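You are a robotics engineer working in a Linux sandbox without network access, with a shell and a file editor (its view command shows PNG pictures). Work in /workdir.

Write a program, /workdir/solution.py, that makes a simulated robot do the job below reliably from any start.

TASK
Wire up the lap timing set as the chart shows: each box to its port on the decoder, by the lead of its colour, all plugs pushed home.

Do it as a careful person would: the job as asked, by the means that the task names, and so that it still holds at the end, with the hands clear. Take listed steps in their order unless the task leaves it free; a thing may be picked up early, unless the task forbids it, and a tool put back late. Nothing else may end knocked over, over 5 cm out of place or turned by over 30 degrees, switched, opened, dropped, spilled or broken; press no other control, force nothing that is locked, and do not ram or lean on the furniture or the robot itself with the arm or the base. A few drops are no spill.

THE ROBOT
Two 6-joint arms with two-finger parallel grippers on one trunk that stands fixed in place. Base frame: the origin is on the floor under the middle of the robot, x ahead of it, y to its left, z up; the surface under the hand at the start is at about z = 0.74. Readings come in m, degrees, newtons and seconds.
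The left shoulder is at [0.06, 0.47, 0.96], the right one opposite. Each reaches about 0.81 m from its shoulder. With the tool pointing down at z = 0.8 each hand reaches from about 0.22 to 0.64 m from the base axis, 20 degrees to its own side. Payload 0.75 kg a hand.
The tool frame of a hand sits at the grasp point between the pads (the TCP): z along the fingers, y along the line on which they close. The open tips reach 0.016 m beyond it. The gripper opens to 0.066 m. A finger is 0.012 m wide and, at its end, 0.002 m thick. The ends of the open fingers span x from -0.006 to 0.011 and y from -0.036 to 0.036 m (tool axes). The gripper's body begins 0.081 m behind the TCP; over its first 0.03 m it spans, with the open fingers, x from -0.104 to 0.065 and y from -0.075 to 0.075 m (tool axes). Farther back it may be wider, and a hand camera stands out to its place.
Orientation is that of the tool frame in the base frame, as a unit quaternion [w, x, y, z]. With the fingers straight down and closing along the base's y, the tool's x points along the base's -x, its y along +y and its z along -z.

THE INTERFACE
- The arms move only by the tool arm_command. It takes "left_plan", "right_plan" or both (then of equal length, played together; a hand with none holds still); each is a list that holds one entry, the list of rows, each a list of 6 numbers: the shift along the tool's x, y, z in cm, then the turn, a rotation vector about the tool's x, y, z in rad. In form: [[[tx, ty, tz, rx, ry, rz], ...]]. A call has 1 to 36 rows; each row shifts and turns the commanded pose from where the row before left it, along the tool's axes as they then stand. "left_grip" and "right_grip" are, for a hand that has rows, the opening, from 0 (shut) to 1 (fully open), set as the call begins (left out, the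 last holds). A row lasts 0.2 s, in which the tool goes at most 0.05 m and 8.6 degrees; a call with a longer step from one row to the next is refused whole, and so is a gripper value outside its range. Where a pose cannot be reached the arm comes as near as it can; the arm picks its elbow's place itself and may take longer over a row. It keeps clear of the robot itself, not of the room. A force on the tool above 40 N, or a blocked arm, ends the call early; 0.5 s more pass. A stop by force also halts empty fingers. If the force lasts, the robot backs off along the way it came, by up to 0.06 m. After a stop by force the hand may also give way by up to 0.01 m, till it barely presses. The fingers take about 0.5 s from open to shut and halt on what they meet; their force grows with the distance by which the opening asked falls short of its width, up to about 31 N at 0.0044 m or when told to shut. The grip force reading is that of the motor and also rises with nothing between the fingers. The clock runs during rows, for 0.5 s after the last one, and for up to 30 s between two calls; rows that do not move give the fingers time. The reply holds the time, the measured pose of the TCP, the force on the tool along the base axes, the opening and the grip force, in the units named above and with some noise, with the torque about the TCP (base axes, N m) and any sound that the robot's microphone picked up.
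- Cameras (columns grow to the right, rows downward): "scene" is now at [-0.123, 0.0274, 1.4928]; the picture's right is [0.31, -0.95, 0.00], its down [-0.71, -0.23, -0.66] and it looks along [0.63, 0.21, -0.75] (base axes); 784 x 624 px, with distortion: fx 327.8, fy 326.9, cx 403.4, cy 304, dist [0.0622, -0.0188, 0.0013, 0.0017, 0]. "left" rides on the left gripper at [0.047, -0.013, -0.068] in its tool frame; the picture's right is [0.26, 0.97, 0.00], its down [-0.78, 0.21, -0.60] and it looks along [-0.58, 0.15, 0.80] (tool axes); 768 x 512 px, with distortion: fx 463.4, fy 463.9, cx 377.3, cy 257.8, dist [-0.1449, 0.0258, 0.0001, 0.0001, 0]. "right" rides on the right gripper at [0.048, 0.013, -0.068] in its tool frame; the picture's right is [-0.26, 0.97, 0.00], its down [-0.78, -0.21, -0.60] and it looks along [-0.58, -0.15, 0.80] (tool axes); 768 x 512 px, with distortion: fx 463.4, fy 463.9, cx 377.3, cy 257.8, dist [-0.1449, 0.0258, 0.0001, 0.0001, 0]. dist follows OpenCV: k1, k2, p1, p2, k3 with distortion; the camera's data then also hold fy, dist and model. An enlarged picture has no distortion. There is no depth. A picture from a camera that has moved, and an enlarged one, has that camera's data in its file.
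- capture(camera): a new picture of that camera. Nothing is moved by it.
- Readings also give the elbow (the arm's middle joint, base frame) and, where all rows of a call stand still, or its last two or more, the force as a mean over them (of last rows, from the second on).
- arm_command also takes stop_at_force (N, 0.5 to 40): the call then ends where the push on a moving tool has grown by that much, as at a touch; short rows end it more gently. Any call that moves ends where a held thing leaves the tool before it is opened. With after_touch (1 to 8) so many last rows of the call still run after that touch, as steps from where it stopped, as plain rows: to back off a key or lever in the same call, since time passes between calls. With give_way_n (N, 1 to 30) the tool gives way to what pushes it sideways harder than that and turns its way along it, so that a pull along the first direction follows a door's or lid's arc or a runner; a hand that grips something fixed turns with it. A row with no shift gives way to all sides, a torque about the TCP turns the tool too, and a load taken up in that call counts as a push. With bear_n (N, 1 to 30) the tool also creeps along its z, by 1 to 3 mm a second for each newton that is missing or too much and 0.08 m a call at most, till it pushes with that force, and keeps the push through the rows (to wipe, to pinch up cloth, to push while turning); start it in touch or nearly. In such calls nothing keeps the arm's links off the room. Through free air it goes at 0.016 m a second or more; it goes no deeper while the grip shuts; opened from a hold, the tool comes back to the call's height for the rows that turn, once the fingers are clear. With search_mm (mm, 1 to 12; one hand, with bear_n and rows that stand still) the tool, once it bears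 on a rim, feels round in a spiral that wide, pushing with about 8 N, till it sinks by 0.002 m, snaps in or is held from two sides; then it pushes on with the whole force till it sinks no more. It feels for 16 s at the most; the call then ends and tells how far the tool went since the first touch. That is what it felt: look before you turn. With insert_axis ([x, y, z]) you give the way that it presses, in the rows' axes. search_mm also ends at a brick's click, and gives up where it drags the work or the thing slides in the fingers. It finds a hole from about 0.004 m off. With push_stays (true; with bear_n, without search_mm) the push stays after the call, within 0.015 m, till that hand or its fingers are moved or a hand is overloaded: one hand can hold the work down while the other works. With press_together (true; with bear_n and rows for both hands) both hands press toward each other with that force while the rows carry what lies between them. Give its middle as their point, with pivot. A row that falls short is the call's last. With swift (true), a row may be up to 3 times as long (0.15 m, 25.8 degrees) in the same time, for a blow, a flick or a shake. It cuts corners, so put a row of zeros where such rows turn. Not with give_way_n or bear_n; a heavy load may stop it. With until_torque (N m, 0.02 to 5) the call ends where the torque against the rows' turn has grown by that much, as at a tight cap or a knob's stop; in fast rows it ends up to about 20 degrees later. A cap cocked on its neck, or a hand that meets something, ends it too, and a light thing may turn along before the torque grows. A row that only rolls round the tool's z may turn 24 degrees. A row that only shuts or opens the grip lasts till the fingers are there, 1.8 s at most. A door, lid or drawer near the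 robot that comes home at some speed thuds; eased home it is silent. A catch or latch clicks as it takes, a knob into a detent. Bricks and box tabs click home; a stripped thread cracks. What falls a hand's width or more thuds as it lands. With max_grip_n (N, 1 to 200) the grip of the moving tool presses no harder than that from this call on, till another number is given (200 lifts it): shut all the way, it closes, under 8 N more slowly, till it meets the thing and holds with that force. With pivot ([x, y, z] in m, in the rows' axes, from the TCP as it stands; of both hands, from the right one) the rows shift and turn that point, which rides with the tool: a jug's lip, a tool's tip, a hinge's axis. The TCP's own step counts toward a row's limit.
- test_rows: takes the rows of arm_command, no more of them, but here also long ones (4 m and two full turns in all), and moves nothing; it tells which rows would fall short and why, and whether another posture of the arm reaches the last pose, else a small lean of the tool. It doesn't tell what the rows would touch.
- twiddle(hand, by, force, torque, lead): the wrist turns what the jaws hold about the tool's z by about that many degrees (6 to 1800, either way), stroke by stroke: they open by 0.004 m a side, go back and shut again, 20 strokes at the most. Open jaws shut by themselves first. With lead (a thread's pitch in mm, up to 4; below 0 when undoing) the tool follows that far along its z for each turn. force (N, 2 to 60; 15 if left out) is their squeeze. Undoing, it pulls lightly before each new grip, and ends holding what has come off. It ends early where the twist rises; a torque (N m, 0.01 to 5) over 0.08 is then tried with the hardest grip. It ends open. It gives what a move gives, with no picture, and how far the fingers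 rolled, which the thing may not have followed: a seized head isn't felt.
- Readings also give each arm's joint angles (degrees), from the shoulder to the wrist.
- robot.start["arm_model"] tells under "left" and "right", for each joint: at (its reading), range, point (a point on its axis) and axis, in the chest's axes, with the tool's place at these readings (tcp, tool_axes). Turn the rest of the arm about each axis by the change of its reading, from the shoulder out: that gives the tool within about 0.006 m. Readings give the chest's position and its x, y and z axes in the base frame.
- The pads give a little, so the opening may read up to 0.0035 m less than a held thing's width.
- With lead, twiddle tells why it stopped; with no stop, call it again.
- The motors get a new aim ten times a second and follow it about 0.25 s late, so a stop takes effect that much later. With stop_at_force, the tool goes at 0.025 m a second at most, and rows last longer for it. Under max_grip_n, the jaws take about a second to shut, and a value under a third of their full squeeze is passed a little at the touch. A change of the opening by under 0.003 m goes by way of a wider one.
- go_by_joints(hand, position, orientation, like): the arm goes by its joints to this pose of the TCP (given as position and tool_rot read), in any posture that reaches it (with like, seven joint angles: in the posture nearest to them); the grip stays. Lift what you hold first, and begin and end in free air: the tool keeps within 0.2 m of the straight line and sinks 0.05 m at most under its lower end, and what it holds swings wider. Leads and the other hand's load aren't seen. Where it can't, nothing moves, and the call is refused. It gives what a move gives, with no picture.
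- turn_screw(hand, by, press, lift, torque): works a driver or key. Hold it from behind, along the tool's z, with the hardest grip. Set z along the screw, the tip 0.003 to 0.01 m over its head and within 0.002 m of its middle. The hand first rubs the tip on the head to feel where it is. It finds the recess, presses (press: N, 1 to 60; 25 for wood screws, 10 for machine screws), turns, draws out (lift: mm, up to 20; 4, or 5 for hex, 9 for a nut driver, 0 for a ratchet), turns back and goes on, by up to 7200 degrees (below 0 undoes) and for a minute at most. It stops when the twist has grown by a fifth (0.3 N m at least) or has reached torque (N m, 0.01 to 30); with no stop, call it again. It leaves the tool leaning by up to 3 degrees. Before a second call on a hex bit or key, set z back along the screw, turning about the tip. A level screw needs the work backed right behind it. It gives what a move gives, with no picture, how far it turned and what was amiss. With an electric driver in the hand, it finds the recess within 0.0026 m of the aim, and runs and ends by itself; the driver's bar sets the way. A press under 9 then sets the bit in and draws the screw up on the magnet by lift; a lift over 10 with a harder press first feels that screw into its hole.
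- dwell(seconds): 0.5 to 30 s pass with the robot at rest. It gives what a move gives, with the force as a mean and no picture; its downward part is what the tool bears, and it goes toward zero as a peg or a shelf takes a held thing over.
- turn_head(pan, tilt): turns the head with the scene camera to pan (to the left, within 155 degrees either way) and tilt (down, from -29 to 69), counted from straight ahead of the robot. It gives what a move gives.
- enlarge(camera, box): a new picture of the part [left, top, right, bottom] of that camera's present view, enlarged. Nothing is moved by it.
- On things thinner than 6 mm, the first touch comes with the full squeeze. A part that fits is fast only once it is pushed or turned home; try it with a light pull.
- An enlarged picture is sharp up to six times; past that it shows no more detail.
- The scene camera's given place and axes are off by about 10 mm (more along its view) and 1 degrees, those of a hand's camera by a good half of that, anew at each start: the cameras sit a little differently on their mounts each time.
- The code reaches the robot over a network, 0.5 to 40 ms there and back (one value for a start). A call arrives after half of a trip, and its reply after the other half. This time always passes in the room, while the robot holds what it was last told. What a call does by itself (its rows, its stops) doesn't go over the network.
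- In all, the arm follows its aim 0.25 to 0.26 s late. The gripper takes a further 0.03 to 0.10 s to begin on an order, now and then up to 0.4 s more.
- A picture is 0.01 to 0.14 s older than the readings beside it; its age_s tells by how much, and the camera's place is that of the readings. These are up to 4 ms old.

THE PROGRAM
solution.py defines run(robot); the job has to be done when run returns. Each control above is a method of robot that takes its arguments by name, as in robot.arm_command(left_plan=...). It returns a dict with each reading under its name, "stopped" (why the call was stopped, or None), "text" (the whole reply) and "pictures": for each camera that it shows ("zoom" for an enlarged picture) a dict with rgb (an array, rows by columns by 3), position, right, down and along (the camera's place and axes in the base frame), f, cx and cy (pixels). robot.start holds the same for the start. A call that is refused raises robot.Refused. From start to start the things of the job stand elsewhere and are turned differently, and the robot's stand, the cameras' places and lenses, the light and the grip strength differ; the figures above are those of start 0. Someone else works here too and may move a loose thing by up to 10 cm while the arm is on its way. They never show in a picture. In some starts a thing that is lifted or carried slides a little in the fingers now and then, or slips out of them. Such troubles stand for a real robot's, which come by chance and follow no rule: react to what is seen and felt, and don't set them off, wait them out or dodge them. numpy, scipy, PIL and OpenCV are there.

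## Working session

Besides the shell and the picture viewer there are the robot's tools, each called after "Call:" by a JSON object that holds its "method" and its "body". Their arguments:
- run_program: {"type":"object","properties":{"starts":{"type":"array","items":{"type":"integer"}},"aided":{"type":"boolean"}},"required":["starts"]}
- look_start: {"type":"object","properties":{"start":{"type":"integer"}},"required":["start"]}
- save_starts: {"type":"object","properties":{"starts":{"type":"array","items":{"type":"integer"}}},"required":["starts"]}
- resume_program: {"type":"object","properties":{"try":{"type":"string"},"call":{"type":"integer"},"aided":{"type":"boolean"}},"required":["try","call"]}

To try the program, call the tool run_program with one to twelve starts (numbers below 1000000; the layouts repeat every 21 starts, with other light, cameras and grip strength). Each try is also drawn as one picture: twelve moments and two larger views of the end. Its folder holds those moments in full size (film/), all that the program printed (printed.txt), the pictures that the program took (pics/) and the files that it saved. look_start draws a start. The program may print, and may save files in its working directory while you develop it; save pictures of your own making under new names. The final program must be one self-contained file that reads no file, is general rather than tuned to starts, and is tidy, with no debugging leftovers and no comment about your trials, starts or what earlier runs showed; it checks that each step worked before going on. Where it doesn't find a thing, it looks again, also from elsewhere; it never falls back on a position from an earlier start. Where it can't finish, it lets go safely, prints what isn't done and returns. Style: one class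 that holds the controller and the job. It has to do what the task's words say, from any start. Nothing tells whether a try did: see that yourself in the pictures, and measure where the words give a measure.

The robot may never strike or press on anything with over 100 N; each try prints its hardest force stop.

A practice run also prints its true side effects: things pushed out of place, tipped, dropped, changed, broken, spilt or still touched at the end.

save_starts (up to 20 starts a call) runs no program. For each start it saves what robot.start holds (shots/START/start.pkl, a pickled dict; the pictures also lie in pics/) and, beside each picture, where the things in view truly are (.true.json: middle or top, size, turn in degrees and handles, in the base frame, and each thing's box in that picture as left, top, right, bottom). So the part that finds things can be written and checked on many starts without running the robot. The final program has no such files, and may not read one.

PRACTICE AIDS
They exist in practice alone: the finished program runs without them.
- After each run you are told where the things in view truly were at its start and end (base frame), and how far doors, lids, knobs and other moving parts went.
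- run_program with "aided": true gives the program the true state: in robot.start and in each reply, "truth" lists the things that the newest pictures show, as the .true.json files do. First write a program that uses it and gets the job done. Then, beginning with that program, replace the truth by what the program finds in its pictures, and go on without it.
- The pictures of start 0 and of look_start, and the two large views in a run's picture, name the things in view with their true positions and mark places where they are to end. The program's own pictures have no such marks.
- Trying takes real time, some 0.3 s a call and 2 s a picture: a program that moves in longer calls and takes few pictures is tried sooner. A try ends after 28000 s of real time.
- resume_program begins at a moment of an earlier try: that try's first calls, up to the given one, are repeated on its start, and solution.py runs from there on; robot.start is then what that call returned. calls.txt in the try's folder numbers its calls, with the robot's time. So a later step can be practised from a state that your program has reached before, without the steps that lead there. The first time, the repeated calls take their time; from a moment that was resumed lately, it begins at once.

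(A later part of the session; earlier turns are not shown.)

Call:
{"method": "run_program", "body": {"starts": [4,5,8,10,11,12], "aided": true}}

```text
start 4: the program ran to its end; ended at 618 s after 499 calls; force stops 1, the hardest at 40 N; side effects: none; picture: runs/020_start4/film.png
truly, at the start (base frame, m): yellow lead middle [0.283, 0.255, 0.743]; yellow plug middle [0.407, 0.235, 0.747], turned -115.0 degrees; yellow plug middle [0.382, 0.176, 0.747], turned -114.0 degrees; red lead middle [0.305, 0.374, 0.744]; red plug middle [0.422, 0.377, 0.747], turned -104.0 degrees; red plug middle [0.405, 0.314, 0.747], turned -105.0 degrees; blue lead middle [0.276, -0.072, 0.742]; blue plug middle [0.386, -0.035, 0.746], turned -87.0 degrees; blue plug middle [0.389, -0.099, 0.746], turned -87.0 degrees; green lead middle [0.291, -0.332, 0.743]; green plug middle [0.389, -0.266, 0.747], turned -72.0 degrees; green plug middle [0.409, -0.327, 0.747], turned -72.0 degrees; white lead middle [0.324, 0.122, 0.743]; white plug middle [0.446, 0.105, 0.747], turned -121.0 degrees; white plug middle [0.413, 0.051, 0.747], turned -121.0 degrees
truly, at the end (base frame, m): yellow lead middle [0.418, 0.285, 0.761]; yellow plug middle [0.525, 0.42, 0.785], turned -90.0 degrees; yellow plug middle [0.525, 0.15, 0.785], turned -90.0 degrees; red lead middle [0.407, 0.189, 0.76]; red plug middle [0.515, 0.285, 0.785], turned -89.0 degrees; red plug middle [0.515, 0.1, 0.785], turned -89.0 degrees; blue lead middle [0.411, -0.056, 0.758]; blue plug middle [0.514, 0.049, 0.785], turned -89.0 degrees; blue plug middle [0.514, -0.164, 0.785], turned -91.0 degrees; green lead middle [0.418, -0.131, 0.759]; green plug middle [0.517, 0.0, 0.785], turned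 -90.0 degrees; green plug middle [0.517, -0.268, 0.785], turned -91.0 degrees; white lead middle [0.421, -0.203, 0.764]; white plug middle [0.517, -0.05, 0.785], turned -89.0 degrees; white plug middle [0.517, -0.352, 0.785], turned -91.0 degrees
44:bbS 63:gbS 82:gdS 101:wbR 130:wdR+stop 163:bdL 191:bbR 221:rbS 240:rdS 260:ydL!+stop+held_thing_left_tool;_comm 278:ydL 313:ybL 354:rdL 383:rbL 412:gdR 445:gbR 475:gaps[0.0 0.0 0.0 0.0 -0.5 0.0 0.0 0.0 -0.5 0.3] | calls 499 cpu 62 t 617.8

start 5: the program ran to its end; ended at 569 s after 459 calls; force stops 0; side effects: none; picture: runs/020_start5/film.png
truly, at the start (base frame, m): yellow lead middle [0.32, 0.056, 0.743]; yellow plug middle [0.423, 0.129, 0.747], turned -70.0 degrees; yellow plug middle [0.444, 0.073, 0.747], turned -65.0 degrees; red lead middle [0.337, 0.223, 0.743]; red plug middle [0.446, 0.264, 0.747], turned -85.0 degrees; red plug middle [0.451, 0.2, 0.747], turned -85.0 degrees; blue lead middle [0.319, -0.168, 0.743]; blue plug middle [0.431, -0.2, 0.746], turned -122.0 degrees; blue plug middle [0.397, -0.254, 0.746], turned -122.0 degrees; green lead middle [0.258, -0.436, 0.741]; green plug middle [0.345, -0.355, 0.747], turned -63.0 degrees; green plug middle [0.374, -0.411, 0.747], turned -63.0 degrees; white lead middle [0.32, 0.0, 0.745]; white plug middle [0.438, 0.019, 0.747], turned -92.0 degrees; white plug middle [0.43, -0.041, 0.747], turned -97.0 degrees
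truly, at the end (base frame, m): yellow lead middle [0.415, 0.178, 0.758]; yellow plug middle [0.525, 0.32, 0.785], turned -90.0 degrees; yellow plug middle [0.524, 0.05, 0.785], turned -90.0 degrees; red lead middle [0.42, 0.123, 0.76]; red plug middle [0.515, 0.184, 0.785], turned -89.0 degrees; red plug middle [0.515, 0.0, 0.785], turned -90.0 degrees; blue lead middle [0.411, -0.16, 0.757]; blue plug middle [0.514, -0.05, 0.785], turned -89.0 degrees; blue plug middle [0.514, -0.265, 0.785], turned -90.0 degrees; green lead middle [0.421, -0.242, 0.758]; green plug middle [0.517, -0.1, 0.785], turned -90.0 degrees; green plug middle [0.517, -0.368, 0.785], turned -90.0 degrees; white lead middle [0.422, -0.298, 0.762]; white plug middle [0.517, -0.15, 0.785], turned -89.0 degrees; white plug middle [0.517, -0.452, 0.785], turned -91.0 degrees
44:bbS 63:bdS 82:gbS 101:gdS 121:wbR 150:wdR 181:bbR 208:bdR 239:ydL 281:ybL 324:rdL 353:rbL 381:gbR 410:gdR 435:gaps[-0.2 0.0 0.7 0.3 0.0 -0.5 0.3 0.0 -0.5 -0.2] | calls 459 cpu 56 t 569.1

start 8: the program ran to its end; ended at 542 s after 438 calls; force stops 1, the hardest at 40 N; side effects: none; picture: runs/020_start8/film.png
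truly, at the start (base frame, m): yellow lead middle [0.244, 0.168, 0.744]; yellow plug middle [0.364, 0.207, 0.747], turned -87.0 degrees; yellow plug middle [0.368, 0.139, 0.747], turned -87.0 degrees; red lead middle [0.316, 0.344, 0.743]; red plug middle [0.414, 0.408, 0.747], turned -73.0 degrees; red plug middle [0.432, 0.347, 0.747], turned -73.0 degrees; blue lead middle [0.31, -0.199, 0.744]; blue plug middle [0.395, -0.119, 0.746], turned -63.0 degrees; blue plug middle [0.422, -0.177, 0.746], turned -64.0 degrees; green lead middle [0.282, -0.316, 0.743]; green plug middle [0.393, -0.281, 0.747], turned -86.0 degrees; green plug middle [0.399, -0.339, 0.747], turned -87.0 degrees; white lead middle [0.26, 0.032, 0.744]; white plug middle [0.372, 0.058, 0.747], turned -96.0 degrees; white plug middle [0.374, -0.006, 0.747], turned -92.0 degrees
truly, at the end (base frame, m): yellow lead middle [0.371, 0.213, 0.761]; yellow plug middle [0.475, 0.37, 0.785], turned -89.0 degrees; yellow plug middle [0.475, 0.1, 0.785], turned -90.0 degrees; red lead middle [0.364, 0.143, 0.76]; red plug middle [0.465, 0.235, 0.786], turned -90.0 degrees; red plug middle [0.464, 0.05, 0.785], turned -90.0 degrees; blue lead middle [0.361, -0.111, 0.758]; blue plug middle [0.464, -0.001, 0.785], turned -89.0 degrees; blue plug middle [0.464, -0.215, 0.785], turned -90.0 degrees; green lead middle [0.371, -0.197, 0.759]; green plug middle [0.467, -0.05, 0.785], turned -90.0 degrees; green plug middle [0.467, -0.318, 0.785], turned -91.0 degrees; white lead middle [0.374, -0.24, 0.764]; white plug middle [0.466, -0.1, 0.785], turned -89.0 degrees; white plug middle [0.467, -0.402, 0.785], turned -91.0 degrees
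42:bdS 61:wbR 90:wdR 124:rdS 143:ybL 178:ydL 213:rdL 241:rbL!+hook+along+a_cable_hangs_on_plug 261:rbL 288:bbR 318:bdR 352:gbR+stop 385:gdR 414:gaps[0.0 -0.5 0.3 0.0 0.0 0.3 -0.5 0.5 0.0 -0.2] | calls 438 cpu 49 t 542.4

start 10: the program ran to its end; ended at 1184 s after 953 calls; force stops 1, the hardest at 40 N; side effects: none; picture: runs/020_start10/film.png
truly, at the start (base frame, m): yellow lead middle [0.32, 0.095, 0.745]; yellow plug middle [0.416, 0.16, 0.747], turned -76.0 degrees; yellow plug middle [0.455, 0.107, 0.747], turned -70.0 degrees; red lead middle [0.3, 0.224, 0.743]; red plug middle [0.384, 0.302, 0.747], turned -61.0 degrees; red plug middle [0.415, 0.247, 0.747], turned -69.0 degrees; blue lead middle [0.314, -0.187, 0.743]; blue plug middle [0.428, -0.206, 0.746], turned -116.0 degrees; blue plug middle [0.401, -0.263, 0.746], turned -116.0 degrees; green lead middle [0.354, -0.314, 0.743]; green plug middle [0.477, -0.272, 0.747], turned -121.0 degrees; green plug middle [0.444, -0.326, 0.747], turned -121.0 degrees; white lead middle [0.347, 0.033, 0.743]; white plug middle [0.461, -0.001, 0.747], turned -122.0 degrees; white plug middle [0.426, -0.055, 0.747], turned -122.0 degrees
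truly, at the end (base frame, m): yellow lead middle [0.422, 0.191, 0.779]; yellow plug middle [0.525, 0.32, 0.785], turned 91.0 degrees; yellow plug middle [0.524, 0.05, 0.785], turned 90.0 degrees; red lead middle [0.407, 0.089, 0.761]; red plug middle [0.515, 0.185, 0.785], turned -89.0 degrees; red plug middle [0.515, 0.0, 0.785], turned -90.0 degrees; blue lead middle [0.546, -0.126, 0.819]; blue plug middle [0.514, -0.265, 0.786], turned -90.0 degrees; green lead middle [0.419, -0.253, 0.763]; green plug middle [0.517, -0.1, 0.785], turned -89.0 degrees; green plug middle [0.517, -0.368, 0.785], turned -91.0 degrees; white lead middle [0.422, -0.292, 0.766]; white plug middle [0.517, -0.15, 0.785], turned -90.0 degrees; white plug middle [0.517, -0.452, 0.785], turned -90.0 degrees
Not done: the blue lead is not plugged home in the decoder.
46:bdS 65:bbS 85:wbR 116:bdS+along 140:wdR+miss+miss 209:gbR 240:gdR 273:bbR 301:bdR!+stop+held_thing_left_tool;_comm 320:ybS 340:rdL 367:ybS 386:rbL 413:ydL!+plug_has_slipped_out_of_finger 428:ydL 469:ybL+hook+across SCOUT 536:bdR!+plug_is_not_where_it_was_seen SCOUT RESEAT 573:gaps[0.0 0.0 1.0 0.5 0.3 0.7 0.3 -0.2 0.7 0.0 -]+miss+POP 613:bdR!+plug_lies_out_of_right_hand's_ 624:bdR!+plug_lies_out_of_right_hand's_ 635:bdR!+plug_lies_out_of_right_hand's_ 646:bdR!+plug_lies_out_of_right_hand's_ 657:bdR!+plug_lies_out_of_right_hand's_ 668:bdR!+plug_lies_out_of_right_hand's_ SCOUT RESEAT RESEAT 707:gaps[0.0 0.0 0.5 0.3 1.0 0.3 0.3 - 1.0 0.5 0.3 -]+stop+miss+miss 773:bbR!+plug_does_not_sit_well_in_fing 792:bbR!+fingers_do_not_hold_plug_alone 815:bbR SCOUT 874:gaps[0.0 0.0 0.5 0.3 0.3 0.3 -0.5 0.5 0.7 -] SCOUT 929:gaps[0.0 0.0 0.5 0.3 0.5 0.3 -0.2 0.5 0.7 -] | calls 953 cpu 140 t 1184.3

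start 11: the program ran to its end; ended at 598 s after 470 calls; force stops 0; side effects: none; picture: runs/020_start11/film.png
truly, at the start (base frame, m): yellow lead middle [0.352, 0.122, 0.743]; yellow plug middle [0.47, 0.166, 0.747], turned -84.0 degrees; yellow plug middle [0.477, 0.103, 0.747], turned -84.0 degrees; red lead middle [0.359, 0.266, 0.743]; red plug middle [0.458, 0.326, 0.747], turned -75.0 degrees; red plug middle [0.475, 0.265, 0.747], turned -75.0 degrees; blue lead middle [0.345, -0.162, 0.743]; blue plug middle [0.458, -0.133, 0.746], turned -92.0 degrees; blue plug middle [0.456, -0.197, 0.746], turned -92.0 degrees; green lead middle [0.332, -0.455, 0.743]; green plug middle [0.424, -0.38, 0.747], turned -67.0 degrees; green plug middle [0.449, -0.439, 0.747], turned -67.0 degrees; white lead middle [0.326, 0.012, 0.744]; white plug middle [0.442, 0.036, 0.747], turned -92.0 degrees; white plug middle [0.438, -0.027, 0.747], turned -95.0 degrees
truly, at the end (base frame, m): yellow lead middle [0.416, 0.174, 0.76]; yellow plug middle [0.525, 0.32, 0.785], turned -89.0 degrees; yellow plug middle [0.525, 0.05, 0.785], turned -90.0 degrees; red lead middle [0.412, 0.109, 0.763]; red plug middle [0.515, 0.185, 0.784], turned -89.0 degrees; red plug middle [0.514, 0.001, 0.785], turned -93.0 degrees; blue lead middle [0.411, -0.157, 0.758]; blue plug middle [0.514, -0.05, 0.785], turned -90.0 degrees; blue plug middle [0.514, -0.264, 0.785], turned -91.0 degrees; green lead middle [0.419, -0.242, 0.761]; green plug middle [0.517, -0.1, 0.785], turned -90.0 degrees; green plug middle [0.517, -0.368, 0.785], turned -91.0 degrees; white lead middle [0.42, -0.298, 0.767]; white plug middle [0.517, -0.151, 0.785], turned -89.0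 degrees; white plug middle [0.517, -0.452, 0.785], turned -91.0 degrees
44:bdS 64:gbS 83:gdS 103:wbR 132:wdR 164:bbR 196:bdR 227:ybS 246:rdL 278:rbL 309:ydL 349:ybL 385:gbR 415:gdR 446:gaps[-0.2 0.3 0.0 0.3 0.0 0.0 -0.2 0.0 0.0 -0.2] | calls 470 cpu 56 t 597.5

start 12: the program ran to its end; ended at 618 s after 499 calls; force stops 0; side effects: none; picture: runs/020_start12/film.png
truly, at the start (base frame, m): yellow lead middle [0.281, 0.143, 0.743]; yellow plug middle [0.386, 0.192, 0.747], turned -81.0 degrees; yellow plug middle [0.413, 0.146, 0.747], turned -79.0 degrees; red lead middle [0.363, 0.286, 0.743]; red plug middle [0.445, 0.368, 0.747], turned -62.0 degrees; red plug middle [0.476, 0.312, 0.747], turned -61.0 degrees; blue lead middle [0.325, -0.12, 0.744]; blue plug middle [0.404, -0.034, 0.746], turned -58.0 degrees; blue plug middle [0.437, -0.089, 0.746], turned -58.0 degrees; green lead middle [0.363, -0.225, 0.743]; green plug middle [0.476, -0.188, 0.747], turned -86.0 degrees; green plug middle [0.479, -0.251, 0.747], turned -87.0 degrees; white lead middle [0.342, 0.078, 0.743]; white plug middle [0.46, 0.078, 0.747], turned -106.0 degrees; white plug middle [0.443, 0.017, 0.747], turned -106.0 degrees
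truly, at the end (base frame, m): yellow lead middle [0.417, 0.28, 0.757]; yellow plug middle [0.525, 0.42, 0.785], turned -89.0 degrees; yellow plug middle [0.525, 0.15, 0.785], turned -90.0 degrees; red lead middle [0.408, 0.203, 0.757]; red plug middle [0.515, 0.285, 0.785], turned -90.0 degrees; red plug middle [0.515, 0.1, 0.785], turned -90.0 degrees; blue lead middle [0.411, -0.064, 0.759]; blue plug middle [0.514, 0.049, 0.785], turned -89.0 degrees; blue plug middle [0.514, -0.165, 0.785], turned -91.0 degrees; green lead middle [0.425, -0.148, 0.761]; green plug middle [0.516, -0.001, 0.785], turned -88.0 degrees; green plug middle [0.517, -0.268, 0.785], turned -90.0 degrees; white lead middle [0.423, -0.208, 0.76]; white plug middle [0.517, -0.05, 0.785], turned -90.0 degrees; white plug middle [0.517, -0.352, 0.785], turned -90.0 degrees
44:bbS 63:wbR 96:bdS 118:wdR!+miss+miss+plug_does_not_sit_well_in_fing 186:wdR 218:gbR 250:gdR 284:bdL 321:bbR 350:ydL 386:ybL 421:rdL 450:rbL 475:gaps[0.0 -0.2 0.0 -0.2 -0.5 0.7 0.3 0.0 -0.5 0.0] | calls 499 cpu 52 t 618.5
```

```bash
cd /workdir && sed -n 283,436p p1.py
```

```text
    logs = np.log(cv2.GaussianBlur(rgb.astype(np.float32), (0, 0), 0.7) + 8)
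    light = logs[..., 1]
    tint = logs[..., ::2] - light[..., None]
    brown = (tint[..., 0] > 0.08) & (tint[..., 0] < 0.5) & (tint[..., 1] < -0.08) & (tint[..., 1] > -0.55)
    if brown.sum() < 500:
        brown[:] = True
    brown &= light > np.percentile(light[brown], 85) - 0.6
    tint -= np.median(tint[brown], axis=0)
    table = (brown & (np.abs(tint).max(-1) < 0.12)).astype(np.float32)
    share, total = (cv2.blur(cv2.blur(image, (61, 61)), (61, 61)) for image in (table, table * light))
    light = light - (total + 0.01 * np.median(light[brown])) / (share + 0.01)
    maps = {"black": ramp(-light, 0.6, 1.0)}
    for colour, (red, blue) in PAINTS.items():
        square = red * red + blue * blue
        along = (tint[..., 0] * red + tint[..., 1] * blue) / square
        across = np.abs(tint[..., 0] * blue - tint[..., 1] * red) / square
        if colour == "white":
            maps[colour] = ramp(light, 0.0, 0.25) * ramp(along, 0.25, 0.55) * ramp(-np.hypot(along - 0.9, across), -1.0, -0.7)
        else:
            least = {"yellow": -0.7, "red": -1.6}.get(colour, -1.0)
            maps[colour] = ramp(along, 0.25, 0.5) * ramp(0.55 * along - across, 0, 0.08) * ramp(light, least, least + 0.3)
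    return {name: image.astype(np.float32) for name, image in maps.items()}


def patch(length, width, step=0.002):
    """A grid of points in a plug's x and y."""
    x, y = np.meshgrid(np.arange(length[0], length[1] + 1e-6, step), np.arange(width[0], width[1] + 1e-6, step))
    return np.c_[x.ravel(), y.ravel()]


def plug_parts(colour):
    """Body, pin and boot as convex clouds in the plug's frame: origin in the body's middle, x toward the tip."""
    def rod(start, end, width, height, bevel, rear, front):
        rings = ((start, rear), (start + rear, 0), (end - 2 * front, 0), (end, front))
        return np.vstack([np.insert(outline(width - 2 * less, height - 2 * less, bevel), 0, x, axis=1) for x, less in rings])
    end = BODY_LENGTH / 2
    length, *section = LEADS[colour]["pin"]
    bevel = 0.0012 if colour == "blue" else 0.0002
    return (rod(-end, end, *BODIES[colour], bevel, 0.6 * bevel, 0.4 * bevel),
            rod(end, end + length, *section, 0.0002, 0, 0.0003 if colour == "blue" else 0.001),
            rod(-end - BOOT_LENGTH, -end, BOOT_WIDTH, BOOT_WIDTH, 0, 0.0012, 0))


CLOUDS = {colour: np.vstack(plug_parts(colour)) for colour in LEADS}


def hull_of(view, to_camera, cloud):
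    return cv2.convexHull(project(view, carry(to_camera, cloud)).astype(np.float32))


def contour(view, to_camera, cloud, hiding):
    """Points along a convex cloud's silhouette that no hull in hiding covers, with their pixels and outward normals."""
    pixels = project(view, carry(to_camera, cloud))
    order = cv2.convexHull(pixels.astype(np.float32), returnPoints=False).ravel()
    order = np.r_[order, order[0]]
    run = np.r_[0, np.cumsum(np.linalg.norm(np.diff(pixels[order], axis=0), axis=1))]
    stations = np.arange(0, run[-1], 4.0)
    points = np.transpose([np.interp(stations, run, cloud[order, axis]) for axis in range(3)])
    pixels = project(view, carry(to_camera, points))
    ahead, behind = np.roll(pixels, -1, 0) - pixels, pixels - np.roll(pixels, 1, 0)
    normals = (ahead + behind)[:, ::-1] * (1, -1)
    normals /= np.linalg.norm(normals, axis=1)[:, None] + 1e-9
    normals *= np.sign(np.sum(normals * (pixels - pixels.mean(0)), axis=1))[:, None]
    keep = within(view, pixels, 4) & (np.sum(ahead * behind, axis=1) > 0.8 * np.linalg.norm(ahead, axis=1) * np.linalg.norm(behind, axis=1))
    for hull in hiding:
        keep &= np.array([cv2.pointPolygonTest(hull, tuple(pixel), True) < -3 for pixel in pixels])
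    return points[keep], pixels[keep], normals[keep]


def edge_offsets(pixels, normals, reach, rgb=None, paint=None):
    """How far along each normal the strongest edge lies, and whether it is a clear one.

    An edge is a step in the colour picture, or the end of the paint, or both if both are given."""
    steps = np.arange(-reach - 3, reach + 4)
    places = pixels[:, None] + steps[:, None] * normals[:, None]
    strength = 1
    if rgb is not None:
        profiles = sample(rgb, places).astype(np.float32)
        strength = np.linalg.norm(profiles[:, 1:-3] - profiles[:, 3:-1], axis=-1) / 80
    if paint is not None:
        profiles = sample(paint, places)
        fall = profiles[:, :-4] - profiles[:, 4:]
        strength = strength * (fall if rgb is None else ramp(fall, 0, 0.3))
    best = (strength[:, 1:-1] * (1 - 0.3 * np.abs(steps[3:-3]) / reach)).argmax(1) + 1
    before, top, after = (strength[np.arange(len(best)), best + shift] for shift in (-1, 0, 1))
    return steps[best + 2] + summit(before, top, after), (top > 0.2) & (top >= before) & (top >= after)


def fit_plug(view, to_camera, colour, spread, reach):
    """Fits a plug's outline to a picture. Returns the twist from its expected pose, and how well (0 to 1) the outline
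    then lies on edges. Spread tells how far each part of that twist may go."""
    (body, *others), shift = plug_parts(colour), np.zeros(6)
    for stage, span in enumerate((reach, reach, 10, 6, 5, 3, 2)):
        pose, rgb = to_camera @ twist(shift), view["rgb"] if stage >= 4 else None
        traces = [contour(view, pose, body, view["fingers"])]
        if len(traces[0][0]) < 8:
            return shift, 0.0
        edges = [edge_offsets(*traces[0][1:], span, rgb, view["paint"][colour])]
        for part in others if stage >= 4 else ():
            trace = contour(view, pose, part, view["fingers"] + [hull_of(view, pose, body)])
            if len(trace[0]):
                traces.append(trace)
                edges.append(edge_offsets(*trace[1:], span, rgb))
        points, pixels, normals = (np.concatenate(column) for column in zip(*traces))
        offsets, clear = (np.concatenate(column) for column in zip(*edges))
        if clear.sum() < 8:
            return shift, 0.0

        def predict(values):
            return np.sum((project(view, carry(to_camera @ twist(values), points)) - pixels) * normals, axis=1)[clear]
        noise = np.full(clear.sum(), 0.6 if stage >= 4 else 1 + span / 4)
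        freedom = np.multiply(spread, 1 if stage >= 3 else (0.2, 0.2, 1, 1, 1, 0.3))
        shift, _, misfit = fuse(predict, offsets[clear, None], noise, np.zeros(6), np.diag(freedom ** 2), shift, rounds=1)
    return shift, np.sum(1 / (1 + (misfit / 1.5) ** 2)) / len(clear)


def distinct(plugs):
    """The plugs, best first, without those that are a better one seen again."""
    kept = []
    for plug in sorted(plugs, key=lambda plug: -plug["score"]):
        if all(plug["colour"] != other["colour"] or distance(plug["pose"], other["pose"]) > 0.014 for other in kept):
            kept.append(plug)
    return kept


def arm_chain(model, chest):
    """An arm's six turning joints in the base frame."""
    turning = [index for index, axis in enumerate(model["axis"]) if np.any(axis)]
    axes = np.array(model["axis"])[turning]
    tool = Rotation.from_matrix(np.transpose(model["tool_axes"])).as_matrix()
    return dict(turning=turning, zero=np.radians(model["at"])[turning], limits=np.radians(model["range"])[turning],
                points=np.array(model["point"])[turning] + chest, axes=axes / np.linalg.norm(axes, axis=1)[:, None],
                tool=pose_of(tool, np.add(model["tcp"], chest)))


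def forward(chain, joints, with_jacobian=False):
    pose, axes, points = np.eye(4), [], []
    for axis, point, angle in zip(chain["axes"], chain["points"], joints - chain["zero"]):
        axes.append(pose[:3, :3] @ axis)
        points.append(carry(pose, point))
        rotation = turn(axis * angle)
        pose = pose @ pose_of(rotation, point - rotation @ point)
    pose = pose @ chain["tool"]
    if with_jacobian:
        return pose, np.c_[axes, np.cross(axes, pose[:3, 3] - np.array(points))].T
    return pose


def solve(chain, pose, joints):
    """Joint angles for a tool pose, by Newton's method from the given ones; None where it is out of reach."""
    for _ in range(30):
        now, jacobian = forward(chain, joints, True)
        error = np.r_[cv2.Rodrigues(pose[:3, :3] @ now[:3, :3].T)[0].ravel(), pose[:3, 3] - now[:3, 3]]
        if np.abs(error).max() < 5e-5:
```

```bash
cd /workdir && cat p3.py
```

```text
class Wirer:
    def __init__(self, robot):
        self.robot = robot
        self.reading = robot.start
        self.chain = {hand: arm_chain(robot.start["arm_model"][hand], robot.start["chest position"]) for hand in HANDS}
        self.mount = {}
        self.state = np.r_[0.55, -0.02, 0.74 + PORT_HEIGHT, np.zeros(len(SPREAD) - 3)]
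        self.cov = np.diag(SPREAD ** 2)
        self.words, self.details = front_marks()
        self.fingers_seen = dict.fromkeys(HANDS, 0)
        self.command = {hand: self.tcp(hand) for hand in HANDS}
        self.aim = {hand: self.joints(hand) for hand in HANDS}
        self.friction = {hand: USUAL_FRICTION.copy() for hand in HANDS}
        self.open_ports = list(PORTS)
        self.setbacks = dict.fromkeys(PORTS, 0)
        self.head, self.overview = None, []  # the head camera's whole view, and its latest enlarged ones
        self.held = None  # the pose in the tool's frame of the plug that the working hand holds
        self.caught = False  # whether another cable lies on that plug
        self.heard = ""
        self.order, self.pairs = [], []  # the leads as they are to follow each other, and which loose plug goes to which port

    # ---- calibration ----

    @staticmethod
    def given_pose(picture):
        axes = np.transpose([picture["right"], picture["down"], picture["along"]])
        return pose_of(Rotation.from_matrix(axes).as_matrix(), picture["position"])

    def tcp(self, hand):
        """The tool's pose as the motors read it."""
        axes = Rotation.from_quat(self.reading[hand + "_tool_rot"], scalar_first=True).as_matrix()
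        return pose_of(axes, self.reading[hand + "_position"])

    def joints(self, hand):
        """The joint readings, sharpened by the TCP's position, which is given more finely."""
        rounded = np.radians(self.reading[hand + "_joint angles"])[self.chain[hand]["turning"]]
        return place_tcp(self.chain[hand], self.reading[hand + "_position"], rounded)

    def make_view(self, camera, picture):
        grey = np.log(cv2.cvtColor(np.ascontiguousarray(picture["rgb"]), cv2.COLOR_RGB2GRAY).astype(np.float32) + 15)
        view = dict(picture, camera=camera, pose=self.given_pose(picture), grey=cv2.GaussianBlur(grey - grey.mean(), (0, 0), 0.7))
        view["paint"], view["fingers"] = paint_maps(picture["rgb"]), []
        if camera in HANDS:
            self.forget_local(camera)
            view["gap"], view["joints"] = self.reading[camera + "_finger_gap"], self.joints(camera)
            on_tool = inverse(forward(self.chain[camera], view["joints"])) @ view["pose"]
            view["rest"] = on_tool @ inverse(self.mount.setdefault(camera, on_tool))
            to_camera = inverse(self.camera_in_tool(camera, self.state))
            view["fingers"] = [hull_of(view, to_camera, mark["solid"]) for mark in finger_marks(view["gap"])]
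        return view

    def forget_local(self, hand):
        local = LOCAL[hand]
        self.state[local] = self.cov[local, :] = self.cov[:, local] = 0
        self.cov[local, local] = np.diag(LOCAL_SPREAD ** 2)

    def rack(self, state=None):
        x, y, z, yaw = (self.state if state is None else state)[RACK]
        return pose_of(turn(yaw * UP), (x, y, z))

    def tool_pose(self, hand, joints, rest, state):
        """Where the tool truly is at these joint readings; rest is what their rounding hides."""
        pose = forward(self.chain[hand], joints + state[OFFSETS[hand]]) @ rest @ twist(state[LOCAL[hand]])
        return pose_of(at=state[FOOT[hand]]) @ pose

    def tool(self, hand):
        return self.tool_pose(hand, self.joints(hand), np.eye(4), self.state)

    def camera_in_tool(self, hand, state):
        return self.mount[hand] @ twist(state[MOUNT[hand]])

    def camera_pose(self, view, state=None):
        state, camera = self.state if state is None else state, view["camera"]
        if camera not in HANDS:
            return view["pose"] @ twist(state[HEAD])
        return self.tool_pose(camera, view["joints"], view["rest"], state) @ self.camera_in_tool(camera, state)

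    def sight(self, view, marks, to_camera, state, cov, least):
        """The marks that show where the given belief allows them, each as (score, centre, pixel)."""
        centres = np.array([mark["centre"] for mark in marks])
        _, jacobian = slopes(lambda values: project(view, carry(to_camera(values), centres)), state)
        spread = np.sqrt(np.einsum("ij,jk,ik->i", jacobian, cov, jacobian)).reshape(-1, 2)
        pose, found = to_camera(state), []
        for mark, reach in zip(marks, np.minimum(3 * spread + 4, 400).astype(int)):
            pixel, score = match(view, mark, pose, reach)
            if score > least:
                found.append((score, mark["centre"], pixel))
        return found

    def weigh(self, view, found, to_camera, slack, start=None):
        """The belief after these sightings, which may be off by slack (m), and how many of them agree with it."""
        centres, pixels = (np.array([entry[index] for entry in found]) for index in (1, 2))
        noise = np.hypot(0.25, slack * view["f"] / carry(to_camera(self.state), centres)[:, 2])
        state, cov, misfit = fuse(lambda values: project(view, carry(to_camera(values), centres)),
                                  pixels, noise, self.state, self.cov, start, rounds=2)
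        return state, cov, int((misfit < 3).sum())

    def register(self, view):
        """Refines the calibration by the labels and ports in a view; returns how many marks bore it out."""
        def to_camera(state):
            return inverse(self.camera_pose(view, state)) @ self.rack(state)
        words = sorted(self.sight(view, self.words, to_camera, self.state, self.cov, 0.45), key=lambda entry: -entry[0])
        best = (self.state, self.cov, 0)
        for seed in [[word] for word in words[:4]] or [[]]:
            state, cov, agreeing = self.weigh(view, seed, to_camera, 0.001) if seed else best
            for marks, least, slack in ((self.words, 0.5, 0.001), (self.details, 0.6, 0.0003), (self.details, 0.7, 0.0001)):
                found = self.sight(view, marks, to_camera, state, cov, least)
                state, cov, agreeing = self.weigh(view, found, to_camera, slack, state) if found else (state, cov, 0)
            if agreeing > best[2]:
                best = (state, cov, agreeing)
            if agreeing >= 8:
                break
        if best[2] < (3 if np.trace(self.cov[RACK, RACK]) < 1e-3 else 8):
            return 0
        self.state, self.cov = best[:2]
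        return best[2]

    def register_fingers(self, view):
        """Ties a hand's camera to its fingertips."""
        hand = view["camera"]

        def to_camera(state):
            return inverse(self.camera_in_tool(hand, state))
        state, cov = self.state, self.cov
        for least in (0.75, 0.85):
            found = self.sight(view, finger_marks(view["gap"]), to_camera, state, cov + np.diag(SPREAD ** 2) * 0.01, least)
            if len(found) < 2:
                return
            state, cov, agreeing = self.weigh(view, found, to_camera, 0.0002, state)
        if agreeing == 2:
            self.state, self.cov = state, cov
            self.fingers_seen[hand] += 1

    # ---- finding plugs ----

    def table(self):
        return self.state[RACK][2] - PORT_HEIGHT

    def lying(self, colour, x, y, yaw, pitch=0.0, roll=0.0):
        """The pose of a plug that touches the table there."""
        axes = Rotation.from_euler("ZYX", (yaw, -pitch, roll)).as_matrix()
        return pose_of(axes, (x, y, self.table() - (CLOUDS[colour] @ axes[2]).min()))

    def find_plugs(self, view, colours, near, reach):
        """The plugs that lie within reach (m, in x and y) of a place, best first."""
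        step = 0.001
        low = np.subtract(near[:2], reach) - 0.04
        x, y = np.meshgrid(*(np.arange(start, start + 2 * span + 0.08, step) for start, span in zip(low, reach)))
        grid = np.stack([x, y, np.full_like(x, self.table() + 0.007)], -1)
        pixels = project(view, carry(inverse(self.camera_pose(view)), grid))
        usable = within(view, pixels) & (carry(inverse(self.rack()), grid)[..., 0] < -0.006)
        maps = {name: sample(image, pixels) * usable.astype(np.float32) for name, image in view["paint"].items()}
        zones = ((None, patch((-0.014, 0.014), (-0.005, 0.005)), 1.0),
                 (None, np.vstack([patch((-0.012, 0.012), side) for side in ((-0.014, -0.012), (0.012, 0.014))]), -0.5),
                 (None, patch((0.021, 0.025), (-0.006, 0.006)), -0.3),
                 (None, patch((-0.024, -0.02), (-0.006, 0.006)), -0.3),
                 ("black", patch((-0.024, -0.018), (-0.002, 0.002)), 0.3),
                 (None, patch((-0.036, -0.03), (-0.004, 0.004)), 0.4))
        yaws, slides = (values.ravel() for values in np.meshgrid(np.radians(np.arange(-180, 180, 4)), np.arange(-8, 9, 2) * step))
        ahead = np.c_[np.cos(yaws), np.sin(yaws)]
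        bases = np.stack([ahead, ahead[:, ::-1] * (-1, 1)], 1)
        plugs = []
        for colour in colours:
            thick = cv2.GaussianBlur(maps[colour], (0, 0), 5.5)
            for row, column in np.argwhere((thick > 0.45) & (thick == cv2.dilate(thick, np.ones((15, 15), np.uint8))))[:40]:
                centres = np.array([x[row, column], y[row, column]]) + ahead * slides[:, None]
                scores = sum(weight * sample(maps[name or colour], (centres[:, None] + points @ bases - low) / step).mean(1)
                             for name, points, weight in zones)
                best = scores.argmax()
                if scores[best] > 0.65 and (np.abs(centres[best] - near[:2]) < reach).all():
                    plugs.append(dict(colour=colour, score=scores[best], pose=self.lying(colour, *centres[best], yaws[best])))
        return distinct(plug for plug in plugs if not self.is_seated(view, plug))

    def is_seated(self, view, plug):
        """Whether what seems to lie on the table is a plug in its port, on the same line of sight."""
        eye = self.camera_pose(view)[:3, 3]
        ray = (plug["pose"][:3, 3] - eye) / np.linalg.norm(plug["pose"][:3, 3] - eye)
        return any(np.linalg.norm(np.cross(self.seat(port)[:3, 3] - eye, ray)) < 0.012
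                   for port in PORTS if port[0] == plug["colour"] and port not in self.open_ports)
```

```bash
cd /workdir && sed -n 1,370p p4.py
```

```text
    # ---- moving ----

    def joints_for(self, hand, pose, near):
        """The joint readings at which the tool truly has a pose; None where that is out of reach."""
        read = shifted(pose, *-self.state[FOOT[hand]]) @ inverse(twist(self.state[LOCAL[hand]]))
        joints = posture(self.chain[hand], read, near)
        return None if joints is None else joints - self.state[OFFSETS[hand]]

    def goal(self, hand, pose, near):
        """The joint readings for a pose, or for as near to its orientation as the wrist goes."""
        chain, joints = self.chain[hand], self.joints_for(hand, pose, near)
        if joints is None:
            raise Setback(f"the {hand} arm cannot reach {np.round(pose[:3, 3], 2)}")
        return place_tcp(chain, forward(chain, joints)[:3, 3], joints.clip(*(chain["limits"] + (0.02, -0.02)).T))

    def ease(self, hand, *poses, near=USUAL_JOINTS):
        """How far the arm stays from its limits on a short way through these poses; below zero if it cannot go it."""
        chain, least = self.chain[hand], np.inf
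        corners = np.array([carry(inverse(self.rack()) @ pose, GRIPPER) for pose in poses])
        if corners[..., 0].max() > -0.002 or corners[:, GRIPPER[:, 2] < 0, 2].min() < 0.012 - PORT_HEIGHT:
            return -1.0
        for index, pose in enumerate(poses):
            joints = self.joints_for(hand, pose, near)
            if joints is None or (carry(forward(chain, joints), GRIPPER)[:, ::2] < STAND).all(1).any():
                return -1.0
            change, near = joints - near, joints
            if abs(change[3] + change[5]) > 2.6 or index and np.abs(change).max() > 2.2:
                return -1.0
            least = min(least, margin(chain, joints))
        return least

    def send(self, hand, rows, **options):
        """One arm command. Returns why it fell short, if it did."""
        self.reading = self.robot.arm_command(**{hand + "_plan": [np.array(rows, float).tolist()]}, **options)
        self.heard += self.reading.get("heard", "")
        trouble = self.reading["stopped"] or "out of reach" in self.reading["text"] and "fell short of its way"
        if trouble:
            self.command[hand], self.aim[hand] = self.tcp(hand), self.joints(hand)
        return trouble

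    def grip(self, hand, gap):
        self.send(hand, np.zeros((3, 6)), **{hand + "_grip": gap / FULL_GAP})
        return self.reading[hand + "_finger_gap"]

    def rows_to(self, hand, aim, least=1):
        """Rows that take the arm's aim to other joint angles."""
        self.aim[hand] = aim.clip(*(self.chain[hand]["limits"] + (0.005, -0.005)).T)
        pose, rows = forward(self.chain[hand], self.aim[hand]), []
        step = untwist(inverse(self.command[hand]) @ pose)
        for left in range(int(max(np.linalg.norm(step[:3]) / 0.14, np.linalg.norm(step[3:]) / 0.047)) + least, 0, -1):
            step = untwist(inverse(self.command[hand]) @ pose) / left
            self.command[hand] = self.command[hand] @ twist(step)
            rows.append(np.r_[100 * step[3:], step[:3]])
        return rows

    def drive(self, hand, goals, **options):
        """Leads the arm through joint goals.

        The aim runs ahead of each big joint by what sag and friction swallow; each move sharpens that guess."""
        joints, (sag, play) = self.joints(hand), self.friction[hand]
        lag, sense, rows = (self.aim[hand] - joints)[:3], np.zeros(3), []
        for goal in goals:
            for station in waypoints(self.chain[hand], joints, goal, 0.04 if self.held is None else 0.025):
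                step, joints = (station - joints)[:3], station
                sense = np.where(np.abs(step) > 0.001, np.sign(step), sense)
                lag = np.where(np.abs(step) > 0.001, sag + play * sense, lag)
                rows += self.rows_to(hand, station + np.r_[lag, 0, 0, 0])
        for first in range(0, len(rows), 35):
            trouble = self.send(hand, rows[first:first + 35] + [np.zeros(6)], **options)
            if trouble:
                raise Setback(f"the {hand} arm: {trouble}")
        surprise = ((self.aim[hand] - self.joints(hand))[:3] - sag - play * sense).clip(-0.015, 0.015) * np.abs(sense)
        sag += (0.9 if len(rows) > 3 else 0.55) * surprise
        play += (0.0 if len(rows) > 3 else 0.3) * surprise * sense
        sag[:] = sag.clip(USUAL_FRICTION[0] - 0.03, USUAL_FRICTION[0] + 0.03)
        play[:] = play.clip(0.4 * USUAL_FRICTION[1], 1.6 * USUAL_FRICTION[1])

    def move(self, hand, *poses, **options):
        """Takes the tool through true poses."""
        goals = [self.joints(hand)]
        for pose in poses:
            goals.append(self.goal(hand, pose, goals[-1]))
        self.drive(hand, goals[1:], **options)

    def correction(self, hand, pose, point, gain=1.0):
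        """Joint angles that take a point of the tool from where it has got to on to where a pose has it,
        and the point's levers about the big joints."""
        joints = self.joints(hand)
        wrist = self.goal(hand, pose, joints)[3:]
        tool = self.tool_pose(hand, joints + np.r_[0, 0, 0, wrist - self.aim[hand][3:]], np.eye(4), self.state)
        jacobian = forward(self.chain[hand], joints, True)[1][:, :3]
        lever = jacobian[3:] + np.cross(jacobian[:3].T, tool[:3, :3] @ point).T
        return np.r_[joints[:3] + gain * np.linalg.solve(lever, carry(pose, point) - carry(tool, point)), wrist], lever

    def settle(self, hand, pose, point, tolerance, tries):
        """Nudges the arm until a point of the tool is where a pose has it, within a tolerance for each axis."""
        for _ in range(tries):
            if (np.abs(carry(pose, point) - carry(self.tool(hand), point)) < tolerance).all():
                return
            self.drive(hand, [self.correction(hand, pose, point, 0.9)[0]])

    def cruising(self, pose):
        """The pose at the height for travel, and so far from the fronts that the hand may turn."""
        depth = carry(inverse(self.rack()), pose[:3, 3])[0]
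        return shifted(pose, x=min(0, -0.105 - depth), z=max(0, (CREEP if self.caught else CRUISE) - pose[2, 3]))

    def fly(self, hand, pose, near=USUAL_JOINTS, **options):
        """Up, across and down to a pose, which is reached in the posture most like near."""
        goal = self.goal(hand, pose, near)
        for last in (False, False, True):
            rise = self.goal(hand, self.cruising(self.tool(hand)), self.joints(hand))
            try:
                return self.drive(hand, [rise, self.goal(hand, self.cruising(pose), goal), goal], **options)
            except Setback:
                if last or self.reading["stopped"]:
                    raise

    def park(self, hand):
        """Takes the hand out of the head camera's view and sets its wrist and its commanded pose right."""
        outward, chain = OUTWARD[hand], self.chain[hand]
        pose = pose_of(tool_axes(0.35 * outward, TILT), np.multiply(PARK, (1, outward, 1)))
        joints = posture(chain, pose, USUAL_JOINTS)
        with suppress(Setback):
            self.drive(hand, [place_tcp(chain, self.cruising(self.tool(hand))[:3, 3], self.joints(hand)), joints])
        with suppress(self.robot.Refused):
            turned = Rotation.from_matrix(pose[:3, :3]).as_quat(scalar_first=True)
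            self.reading = self.robot.go_by_joints(hand=hand, position=pose[:3, 3].tolist(), orientation=turned.tolist(),
                                                   like=np.insert(np.degrees(joints), 2, 0).tolist())
            self.command[hand], self.aim[hand] = (self.tcp(hand), self.joints(hand)) if self.reading["stopped"] else (pose, joints)

    # ---- looking ----

    def look(self, hand):
        view = self.make_view(hand, self.robot.capture(camera=hand)["pictures"][hand])
        if self.fingers_seen[hand] < 2 and view["gap"] > 0.02:
            self.register_fingers(view)
        view["marks"] = self.register(view)
        return view

    def aim_head(self, pan, tilt):
        self.reading = self.robot.turn_head(pan=pan, tilt=tilt)
        self.head = self.make_view("scene", self.robot.capture(camera="scene")["pictures"]["scene"])

    def survey(self):
        """Three enlarged pictures from the head that cover the table and the fronts."""
        self.overview = []
        for middle in (0.0, 0.36, -0.36):
            y = self.state[RACK][1] + middle
            corners = np.array([(x, y + side, z) for x, z in ((0.23, 0.74), (0.60, 0.83)) for side in (-0.2, 0.2)])
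            pixels = project(self.head, carry(inverse(self.head["pose"]), corners))
            size = np.array(self.head["rgb"].shape[1::-1])
            half = size * (np.ptp(pixels, axis=0) / size).max() / 2
            centre = ((pixels.min(0) + pixels.max(0)) / 2).clip(half, size - half)
            box = np.r_[centre - half, centre + half].astype(int).tolist()
            view = self.make_view("scene", self.robot.enlarge(camera="scene", box=box)["pictures"]["zoom"])
            view["middle"], view["marks"] = (0.38, y), self.register(view)
            self.overview.append(view)

    def scout(self):
        """Pictures of the whole table from the hands."""
        views = []
        for hand, outward in OUTWARD.items():
            for x, y in ((0.42, 0.42), (0.42, 0.24), (0.40, 0.06), (0.28, 0.06), (0.28, 0.24), (0.34, 0.55)):
                with suppress(Setback):
                    self.fly(hand, pose_of(tool_axes(0, TILT), (x, outward * y, 0.95)), **{hand + "_grip": 1.0})
                    views.append(dict(self.look(hand), middle=(x + 0.03, outward * y)))
            self.park(hand)
        return views

    def calibrate(self, hand):
        """Shows the hand's camera the labels from many sides; tells whether it has seen enough."""
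        outward, good = OUTWARD[hand], 0
        for x, y, z, yaw, tilt in ((-0.09, 0.20, 0.10, 0, 45), (-0.12, 0.08, 0.13, 0, 62), (-0.12, 0.30, 0.13, 15, 62),
                                   (-0.10, 0.24, 0.09, -35, 55), (-0.10, 0.16, 0.09, 20, 50), (-0.06, 0.34, 0.05, 10, 42),
                                   (-0.06, 0.10, 0.05, -10, 42)):
            pose = self.rack() @ pose_of(tool_axes(np.radians(outward * yaw), np.radians(tilt)), (x, outward * y, z))
            if self.ease(hand, pose) > 0.03 and (good or z > 0.08):
                with suppress(Setback):
                    self.drive(hand, [self.goal(hand, pose, USUAL_JOINTS)], **{hand + "_grip": 0.45})
                    good += self.look(hand)["marks"] > 0
        self.park(hand)
        return good >= 3 and self.fingers_seen[hand] > 0

    def loose_plugs(self, views):
        """The plugs that are seen lying, as many of each colour as it has open ports."""
        wanted = [colour for colour, _ in self.open_ports]
        colours = [colour for colour in LEADS if colour in wanted]
        found = distinct([plug for view in views for plug in self.find_plugs(view, colours, view["middle"], (0.18, 0.21))])
        return [plug for colour in colours for plug in [plug for plug in found if plug["colour"] == colour][:wanted.count(colour)]]

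    def fit_lying(self, view, plug):
        """The pose that best explains a lying plug's outline, and how well it does. Its cable may hold it askew."""
        colour, camera, fits = plug["colour"], self.camera_pose(view), []
        eye, place = camera[:3, 3], plug["pose"][:3, 3]
        for roll in np.radians((0, 25, -25, 90, 55, -55) if colour == "blue" else (0,)):
            for pitch in np.radians((0, -14, 14, -28)):
                pose = self.lying(colour, *place[:2], yaw_of(plug["pose"]), pitch, roll)
                pose[:3, 3] = place + (eye - place) * (pose[2, 3] - place[2]) / (eye[2] - place[2])
                shift, quality = fit_plug(view, inverse(camera) @ pose, colour, ON_TABLE, 14)
                fits.append((quality - 0.15 * abs(pitch) - 0.04 * (roll != 0), pose @ twist(shift)))
            quality, pose = max(fits, key=lambda fit: fit[0])
            if quality > 0.5:
                break
        return (pose, quality) if quality > 0.3 else (plug["pose"], 0.0)

    def spot_plug(self, view, plug, reach):
        """The plug as a hand's picture shows it, within reach of where it was thought to lie."""
        options = []
        for found in self.find_plugs(view, [plug["colour"]], plug["pose"][:3, 3], (reach, reach))[:3]:
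            pose, quality = self.fit_lying(view, found)
            if quality or found["score"] > 0.9:
                merit = found["score"] + quality - 6 * distance(pose, plug["pose"]) + 0.2 * pose[:3, 0] @ plug["pose"][:3, 0]
                options.append((merit, dict(plug, pose=pose)))
        if not options:
            raise Setback("the plug is not where it was seen")
        return max(options, key=lambda option: option[0])[1]

    def measure_held(self, hand, colour):
        """Takes a picture of the held plug and updates its pose in the hand. Tells whether the plug was made out,
        and at which places along it a cable lies over it."""
        self.check_held(hand, colour)
        view = self.look(hand)
        to_camera, fits = inverse(self.camera_in_tool(hand, self.state)), []
        for swing, reach in ((0, 20), (0, 50), (0.26, 25), (-0.26, 25), (0.52, 25), (-0.52, 25)):
            held = swung(self.held, swing)
            shift, quality = fit_plug(view, to_camera @ held, colour, IN_HAND, reach)
            shift = shift if swing else shift - shift.clip(-FIT_NOISE, FIT_NOISE)
            fits.append((quality - (0.12 if colour == "blue" else 0.06) * (swing != 0), held @ twist(shift)))
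        quality, held = max(fits, key=lambda fit: fit[0])
        if quality > 0.33:
            self.held = held
        places = overlaid(view, to_camera @ self.held, colour)
        self.caught = len(places) > 1
        return quality > 0.33, places

    def check_held(self, hand, colour):
        if self.reading[hand + "_finger_gap"] < BODIES[colour][1] - 0.005:
            self.held = None
            raise Setback("the plug has slipped out of the fingers")

    def check_sitting(self, recognised):
        """Makes sure that the plug is held as it must be to go into a port."""
        if self.caught:
            raise Setback("a cable hangs on the plug")
        if not recognised or abs(tilt_of(self.held) - TILT) > 0.28:
            raise Setback("the plug does not sit well in the fingers")
        if carry(inverse(self.held), FINGER)[:, 0].max() > BODY_LENGTH / 2 - 0.0015:
            raise Setback("the plug has slid in the fingers")

    # ---- planning ----

    def seat(self, port, roll=0.0, gap=0.0):
        """A plug's pose when it is home in a port, or this far short of it."""
        colour, side = port
        return self.rack() @ pose_of(turn((roll, 0, 0)), (-BODY_LENGTH / 2 - gap, LEADS[colour][side], 0))

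    def settled(self, plug, steepest=0.6):
        """A lying plug's pose without what cannot be told from above: a roll, a slight pitch, a slight gap to the table."""
        pose, pitch = plug["pose"], pitch_of(plug["pose"])
        pitch = np.clip(pitch * ramp(abs(pitch), 0.07, 0.105), -0.6, steepest)
        lying = self.lying(plug["colour"], *pose[:2, 3], yaw_of(pose), pitch)
        return shifted(lying, z=max(0, pose[2, 3] - lying[2, 3] - 0.001))

    def choose_roll(self, hand, port, grasp):
        """The easiest roll of the hand about a plug that goes into a port, as (cost, roll); None if there is none.
        A stretched arm feels its own friction as a great force, which leaves it little to push with."""
        options = []
        for roll in np.radians((0,) if port[0] == "blue" else (0, 10, -10, 20, -20, 30, -30)):
            home = self.seat(port, roll) @ grasp
            ease = self.ease(hand, home, self.seat(port, roll, LEADS[port[0]]["pin"][0] + GATE) @ grasp)
            if ease > 0.05:
                stretch = 1 / np.sin(self.joints_for(hand, home, USUAL_JOINTS)[2] / 2)
                options.append((0.2 * abs(roll) + max(0, 0.2 - ease) + 0.8 * max(0, stretch - 1.5), roll))
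                if options[-1][0] <= 0.2 * abs(roll):
                    break
        return min(options, default=None)

    def takers(self, port):
        """The hands that serve a port well, each with its cost and its roll."""
        rolls = {hand: roll for hand in HANDS if (roll := self.choose_roll(hand, port, grasp_of(port[0])))}
        return {hand: roll for hand, roll in rolls.items() if roll[0] < min(rolls.values())[0] + 0.4}

    def hold(self, plug, tilt, skew, along=-0.002):
        """The tool's pose on a lying plug. It follows the plug's pitch as far as the table allows."""
        return self.settled(plug, 0.05) @ grasp_of(plug["colour"], tilt, along, skew)

    def choose_skew(self, hand, plug, style=USUAL_STYLE, least=0.04):
        """The easiest turn of the hand against a lying plug, as (cost, skew); None if there is none.
        The plug follows it as the fingers shut."""
        (tilt, flip, near), options = style, []
        for skew in np.radians((0, 7, -7, 14, -14, 22, -22, 30, -30, 38, -38)):
            tool = self.hold(plug, tilt, flip + skew)
            ease = self.ease(hand, tool, shifted(tool, z=HOVER), near=near)
            if ease > least:
                options.append((0.3 * abs(skew) + max(0, 0.14 - ease), flip + skew))
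            if ease > 0.14:
                break
        return min(options, default=None)

    def partner(self, port):
        """The pose of the loose plug at the other end of a port's lead, if there is one."""
        return next((plug["pose"] for plug, other in self.pairs if other[0] == port[0] and other != port), None)

    def hazard(self, colour, pose, port):
        """How surely (0 to 1) the finished cable of one colour will be in the way of a plug of another, which lies
        at this pose and goes to this port: it lies over the plug, or it parts the two plugs so that the leads will clasp."""
        course, to_rack, partner = drape(colour), inverse(self.rack()), self.partner(port)

        def inside(plug, along=0.0):
            return cv2.pointPolygonTest(course, tuple(1000 * carry(to_rack @ plug, (along, 0, 0))[:2]), True) / 1000

        def cover(plug):
            return ramp(-min(abs(inside(plug, along)) for along in (-0.012, 0.008, tip_of(port[0]))), -0.034, -0.018)
        parted = partner is not None and cover(partner) < 0.5 and inside(pose) * inside(partner) < 0
        return max(cover(pose), (0.8 if parted else 0.2) * (inside(pose) * inside(self.seat(port)) < 0))

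    def drag(self, plug, port):
        """How far a plug's partner is dragged when the plug goes to its port first; worse if it must pass the partner,
        which puts a loop into the cable."""
        partner, seat = self.partner(port), self.seat(port)
        if partner is None:
            return 0.0
        passing = np.sign((partner - plug["pose"])[1, 3]) * (seat - partner)[1, 3] > -0.03
        return distance(seat, partner) - SLACK + 0.5 * passing

    def pairings(self, plugs):
        """Which plug may go to which port. The left plug of a lead takes the left port, so that no loop forms."""
        pairs = []
        for plug in plugs:
            ports = sorted((port for port in self.open_ports if port[0] == plug["colour"]), key=lambda port: LEADS[port[0]][port[1]])
            for other in plugs:
                if other["colour"] == plug["colour"] and other is not plug:
                    ahead = plug["pose"][:3, 0] + other["pose"][:3, 0] + (0.3, 0, 0)
                    ports = [ports[int(np.cross(ahead, (plug["pose"] - other["pose"])[:3, 3])[2] > 0)]]
            pairs += [(plug, port) for port in ports if self.setbacks[port] < PATIENCE]
        return pairs

    def choose_order(self):
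        """The order of the leads in which finished cables are least in the way. A lead that is begun comes first."""
        colours = [colour for colour in LEADS if any(port[0] == colour for _, port in self.pairs)]
        hazards = [(port[0], {colour: self.hazard(colour, plug["pose"], port) for colour in colours}) for plug, port in self.pairs]
        drags = {colour: min(self.drag(plug, port) for plug, port in self.pairs if port[0] == colour) for colour in colours}
        haste = {colour: 20 * any(port not in self.open_ports for port in PORTS if port[0] == colour)
                 + 30 * max(0, drags[colour] - 0.02) + 0.1 * (colour == "blue") for colour in colours}

        def cost(order):
            covered = sum(max((by[earlier] for earlier in order[:order.index(colour)]), default=0) for colour, by in hazards)
            return covered + sum(haste[colour] * place for place, colour in enumerate(order))
        return min(permutations(colours), key=cost)

    def choose_job(self, plugs):
        """The next plug, its port and the hand that takes it there; no hand if it has to be set aside first."""
        self.pairs = self.pairings(plugs)
        if not self.pairs:
            return None
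        self.order = self.choose_order()
        colour = self.order[0]
        in_the_way = [(self.hazard(colour, plug["pose"], port) - 0.1 * self.setbacks[port], plug, port)
                      for plug, port in self.pairs if port[0] != colour and self.setbacks[port] < 3]
        hazard, plug, port = max(in_the_way, key=lambda entry: entry[0], default=(0, None, None))
        if hazard > 0.5:
            return plug, port, None
        plug, port = min((pair for pair in self.pairs if pair[1][0] == colour),
                         key=lambda pair: self.drag(*pair) + 0.1 * self.setbacks[pair[1]])
        hands = [(roll[0] + skew[0], hand) for hand, roll in self.takers(port).items() if (skew := self.choose_skew(hand, plug))]
        return plug, port, min(hands)[1] if hands else None

    def clutter(self, pose, colour):
        """How much of the other leads the head has seen around a place on the table."""
```

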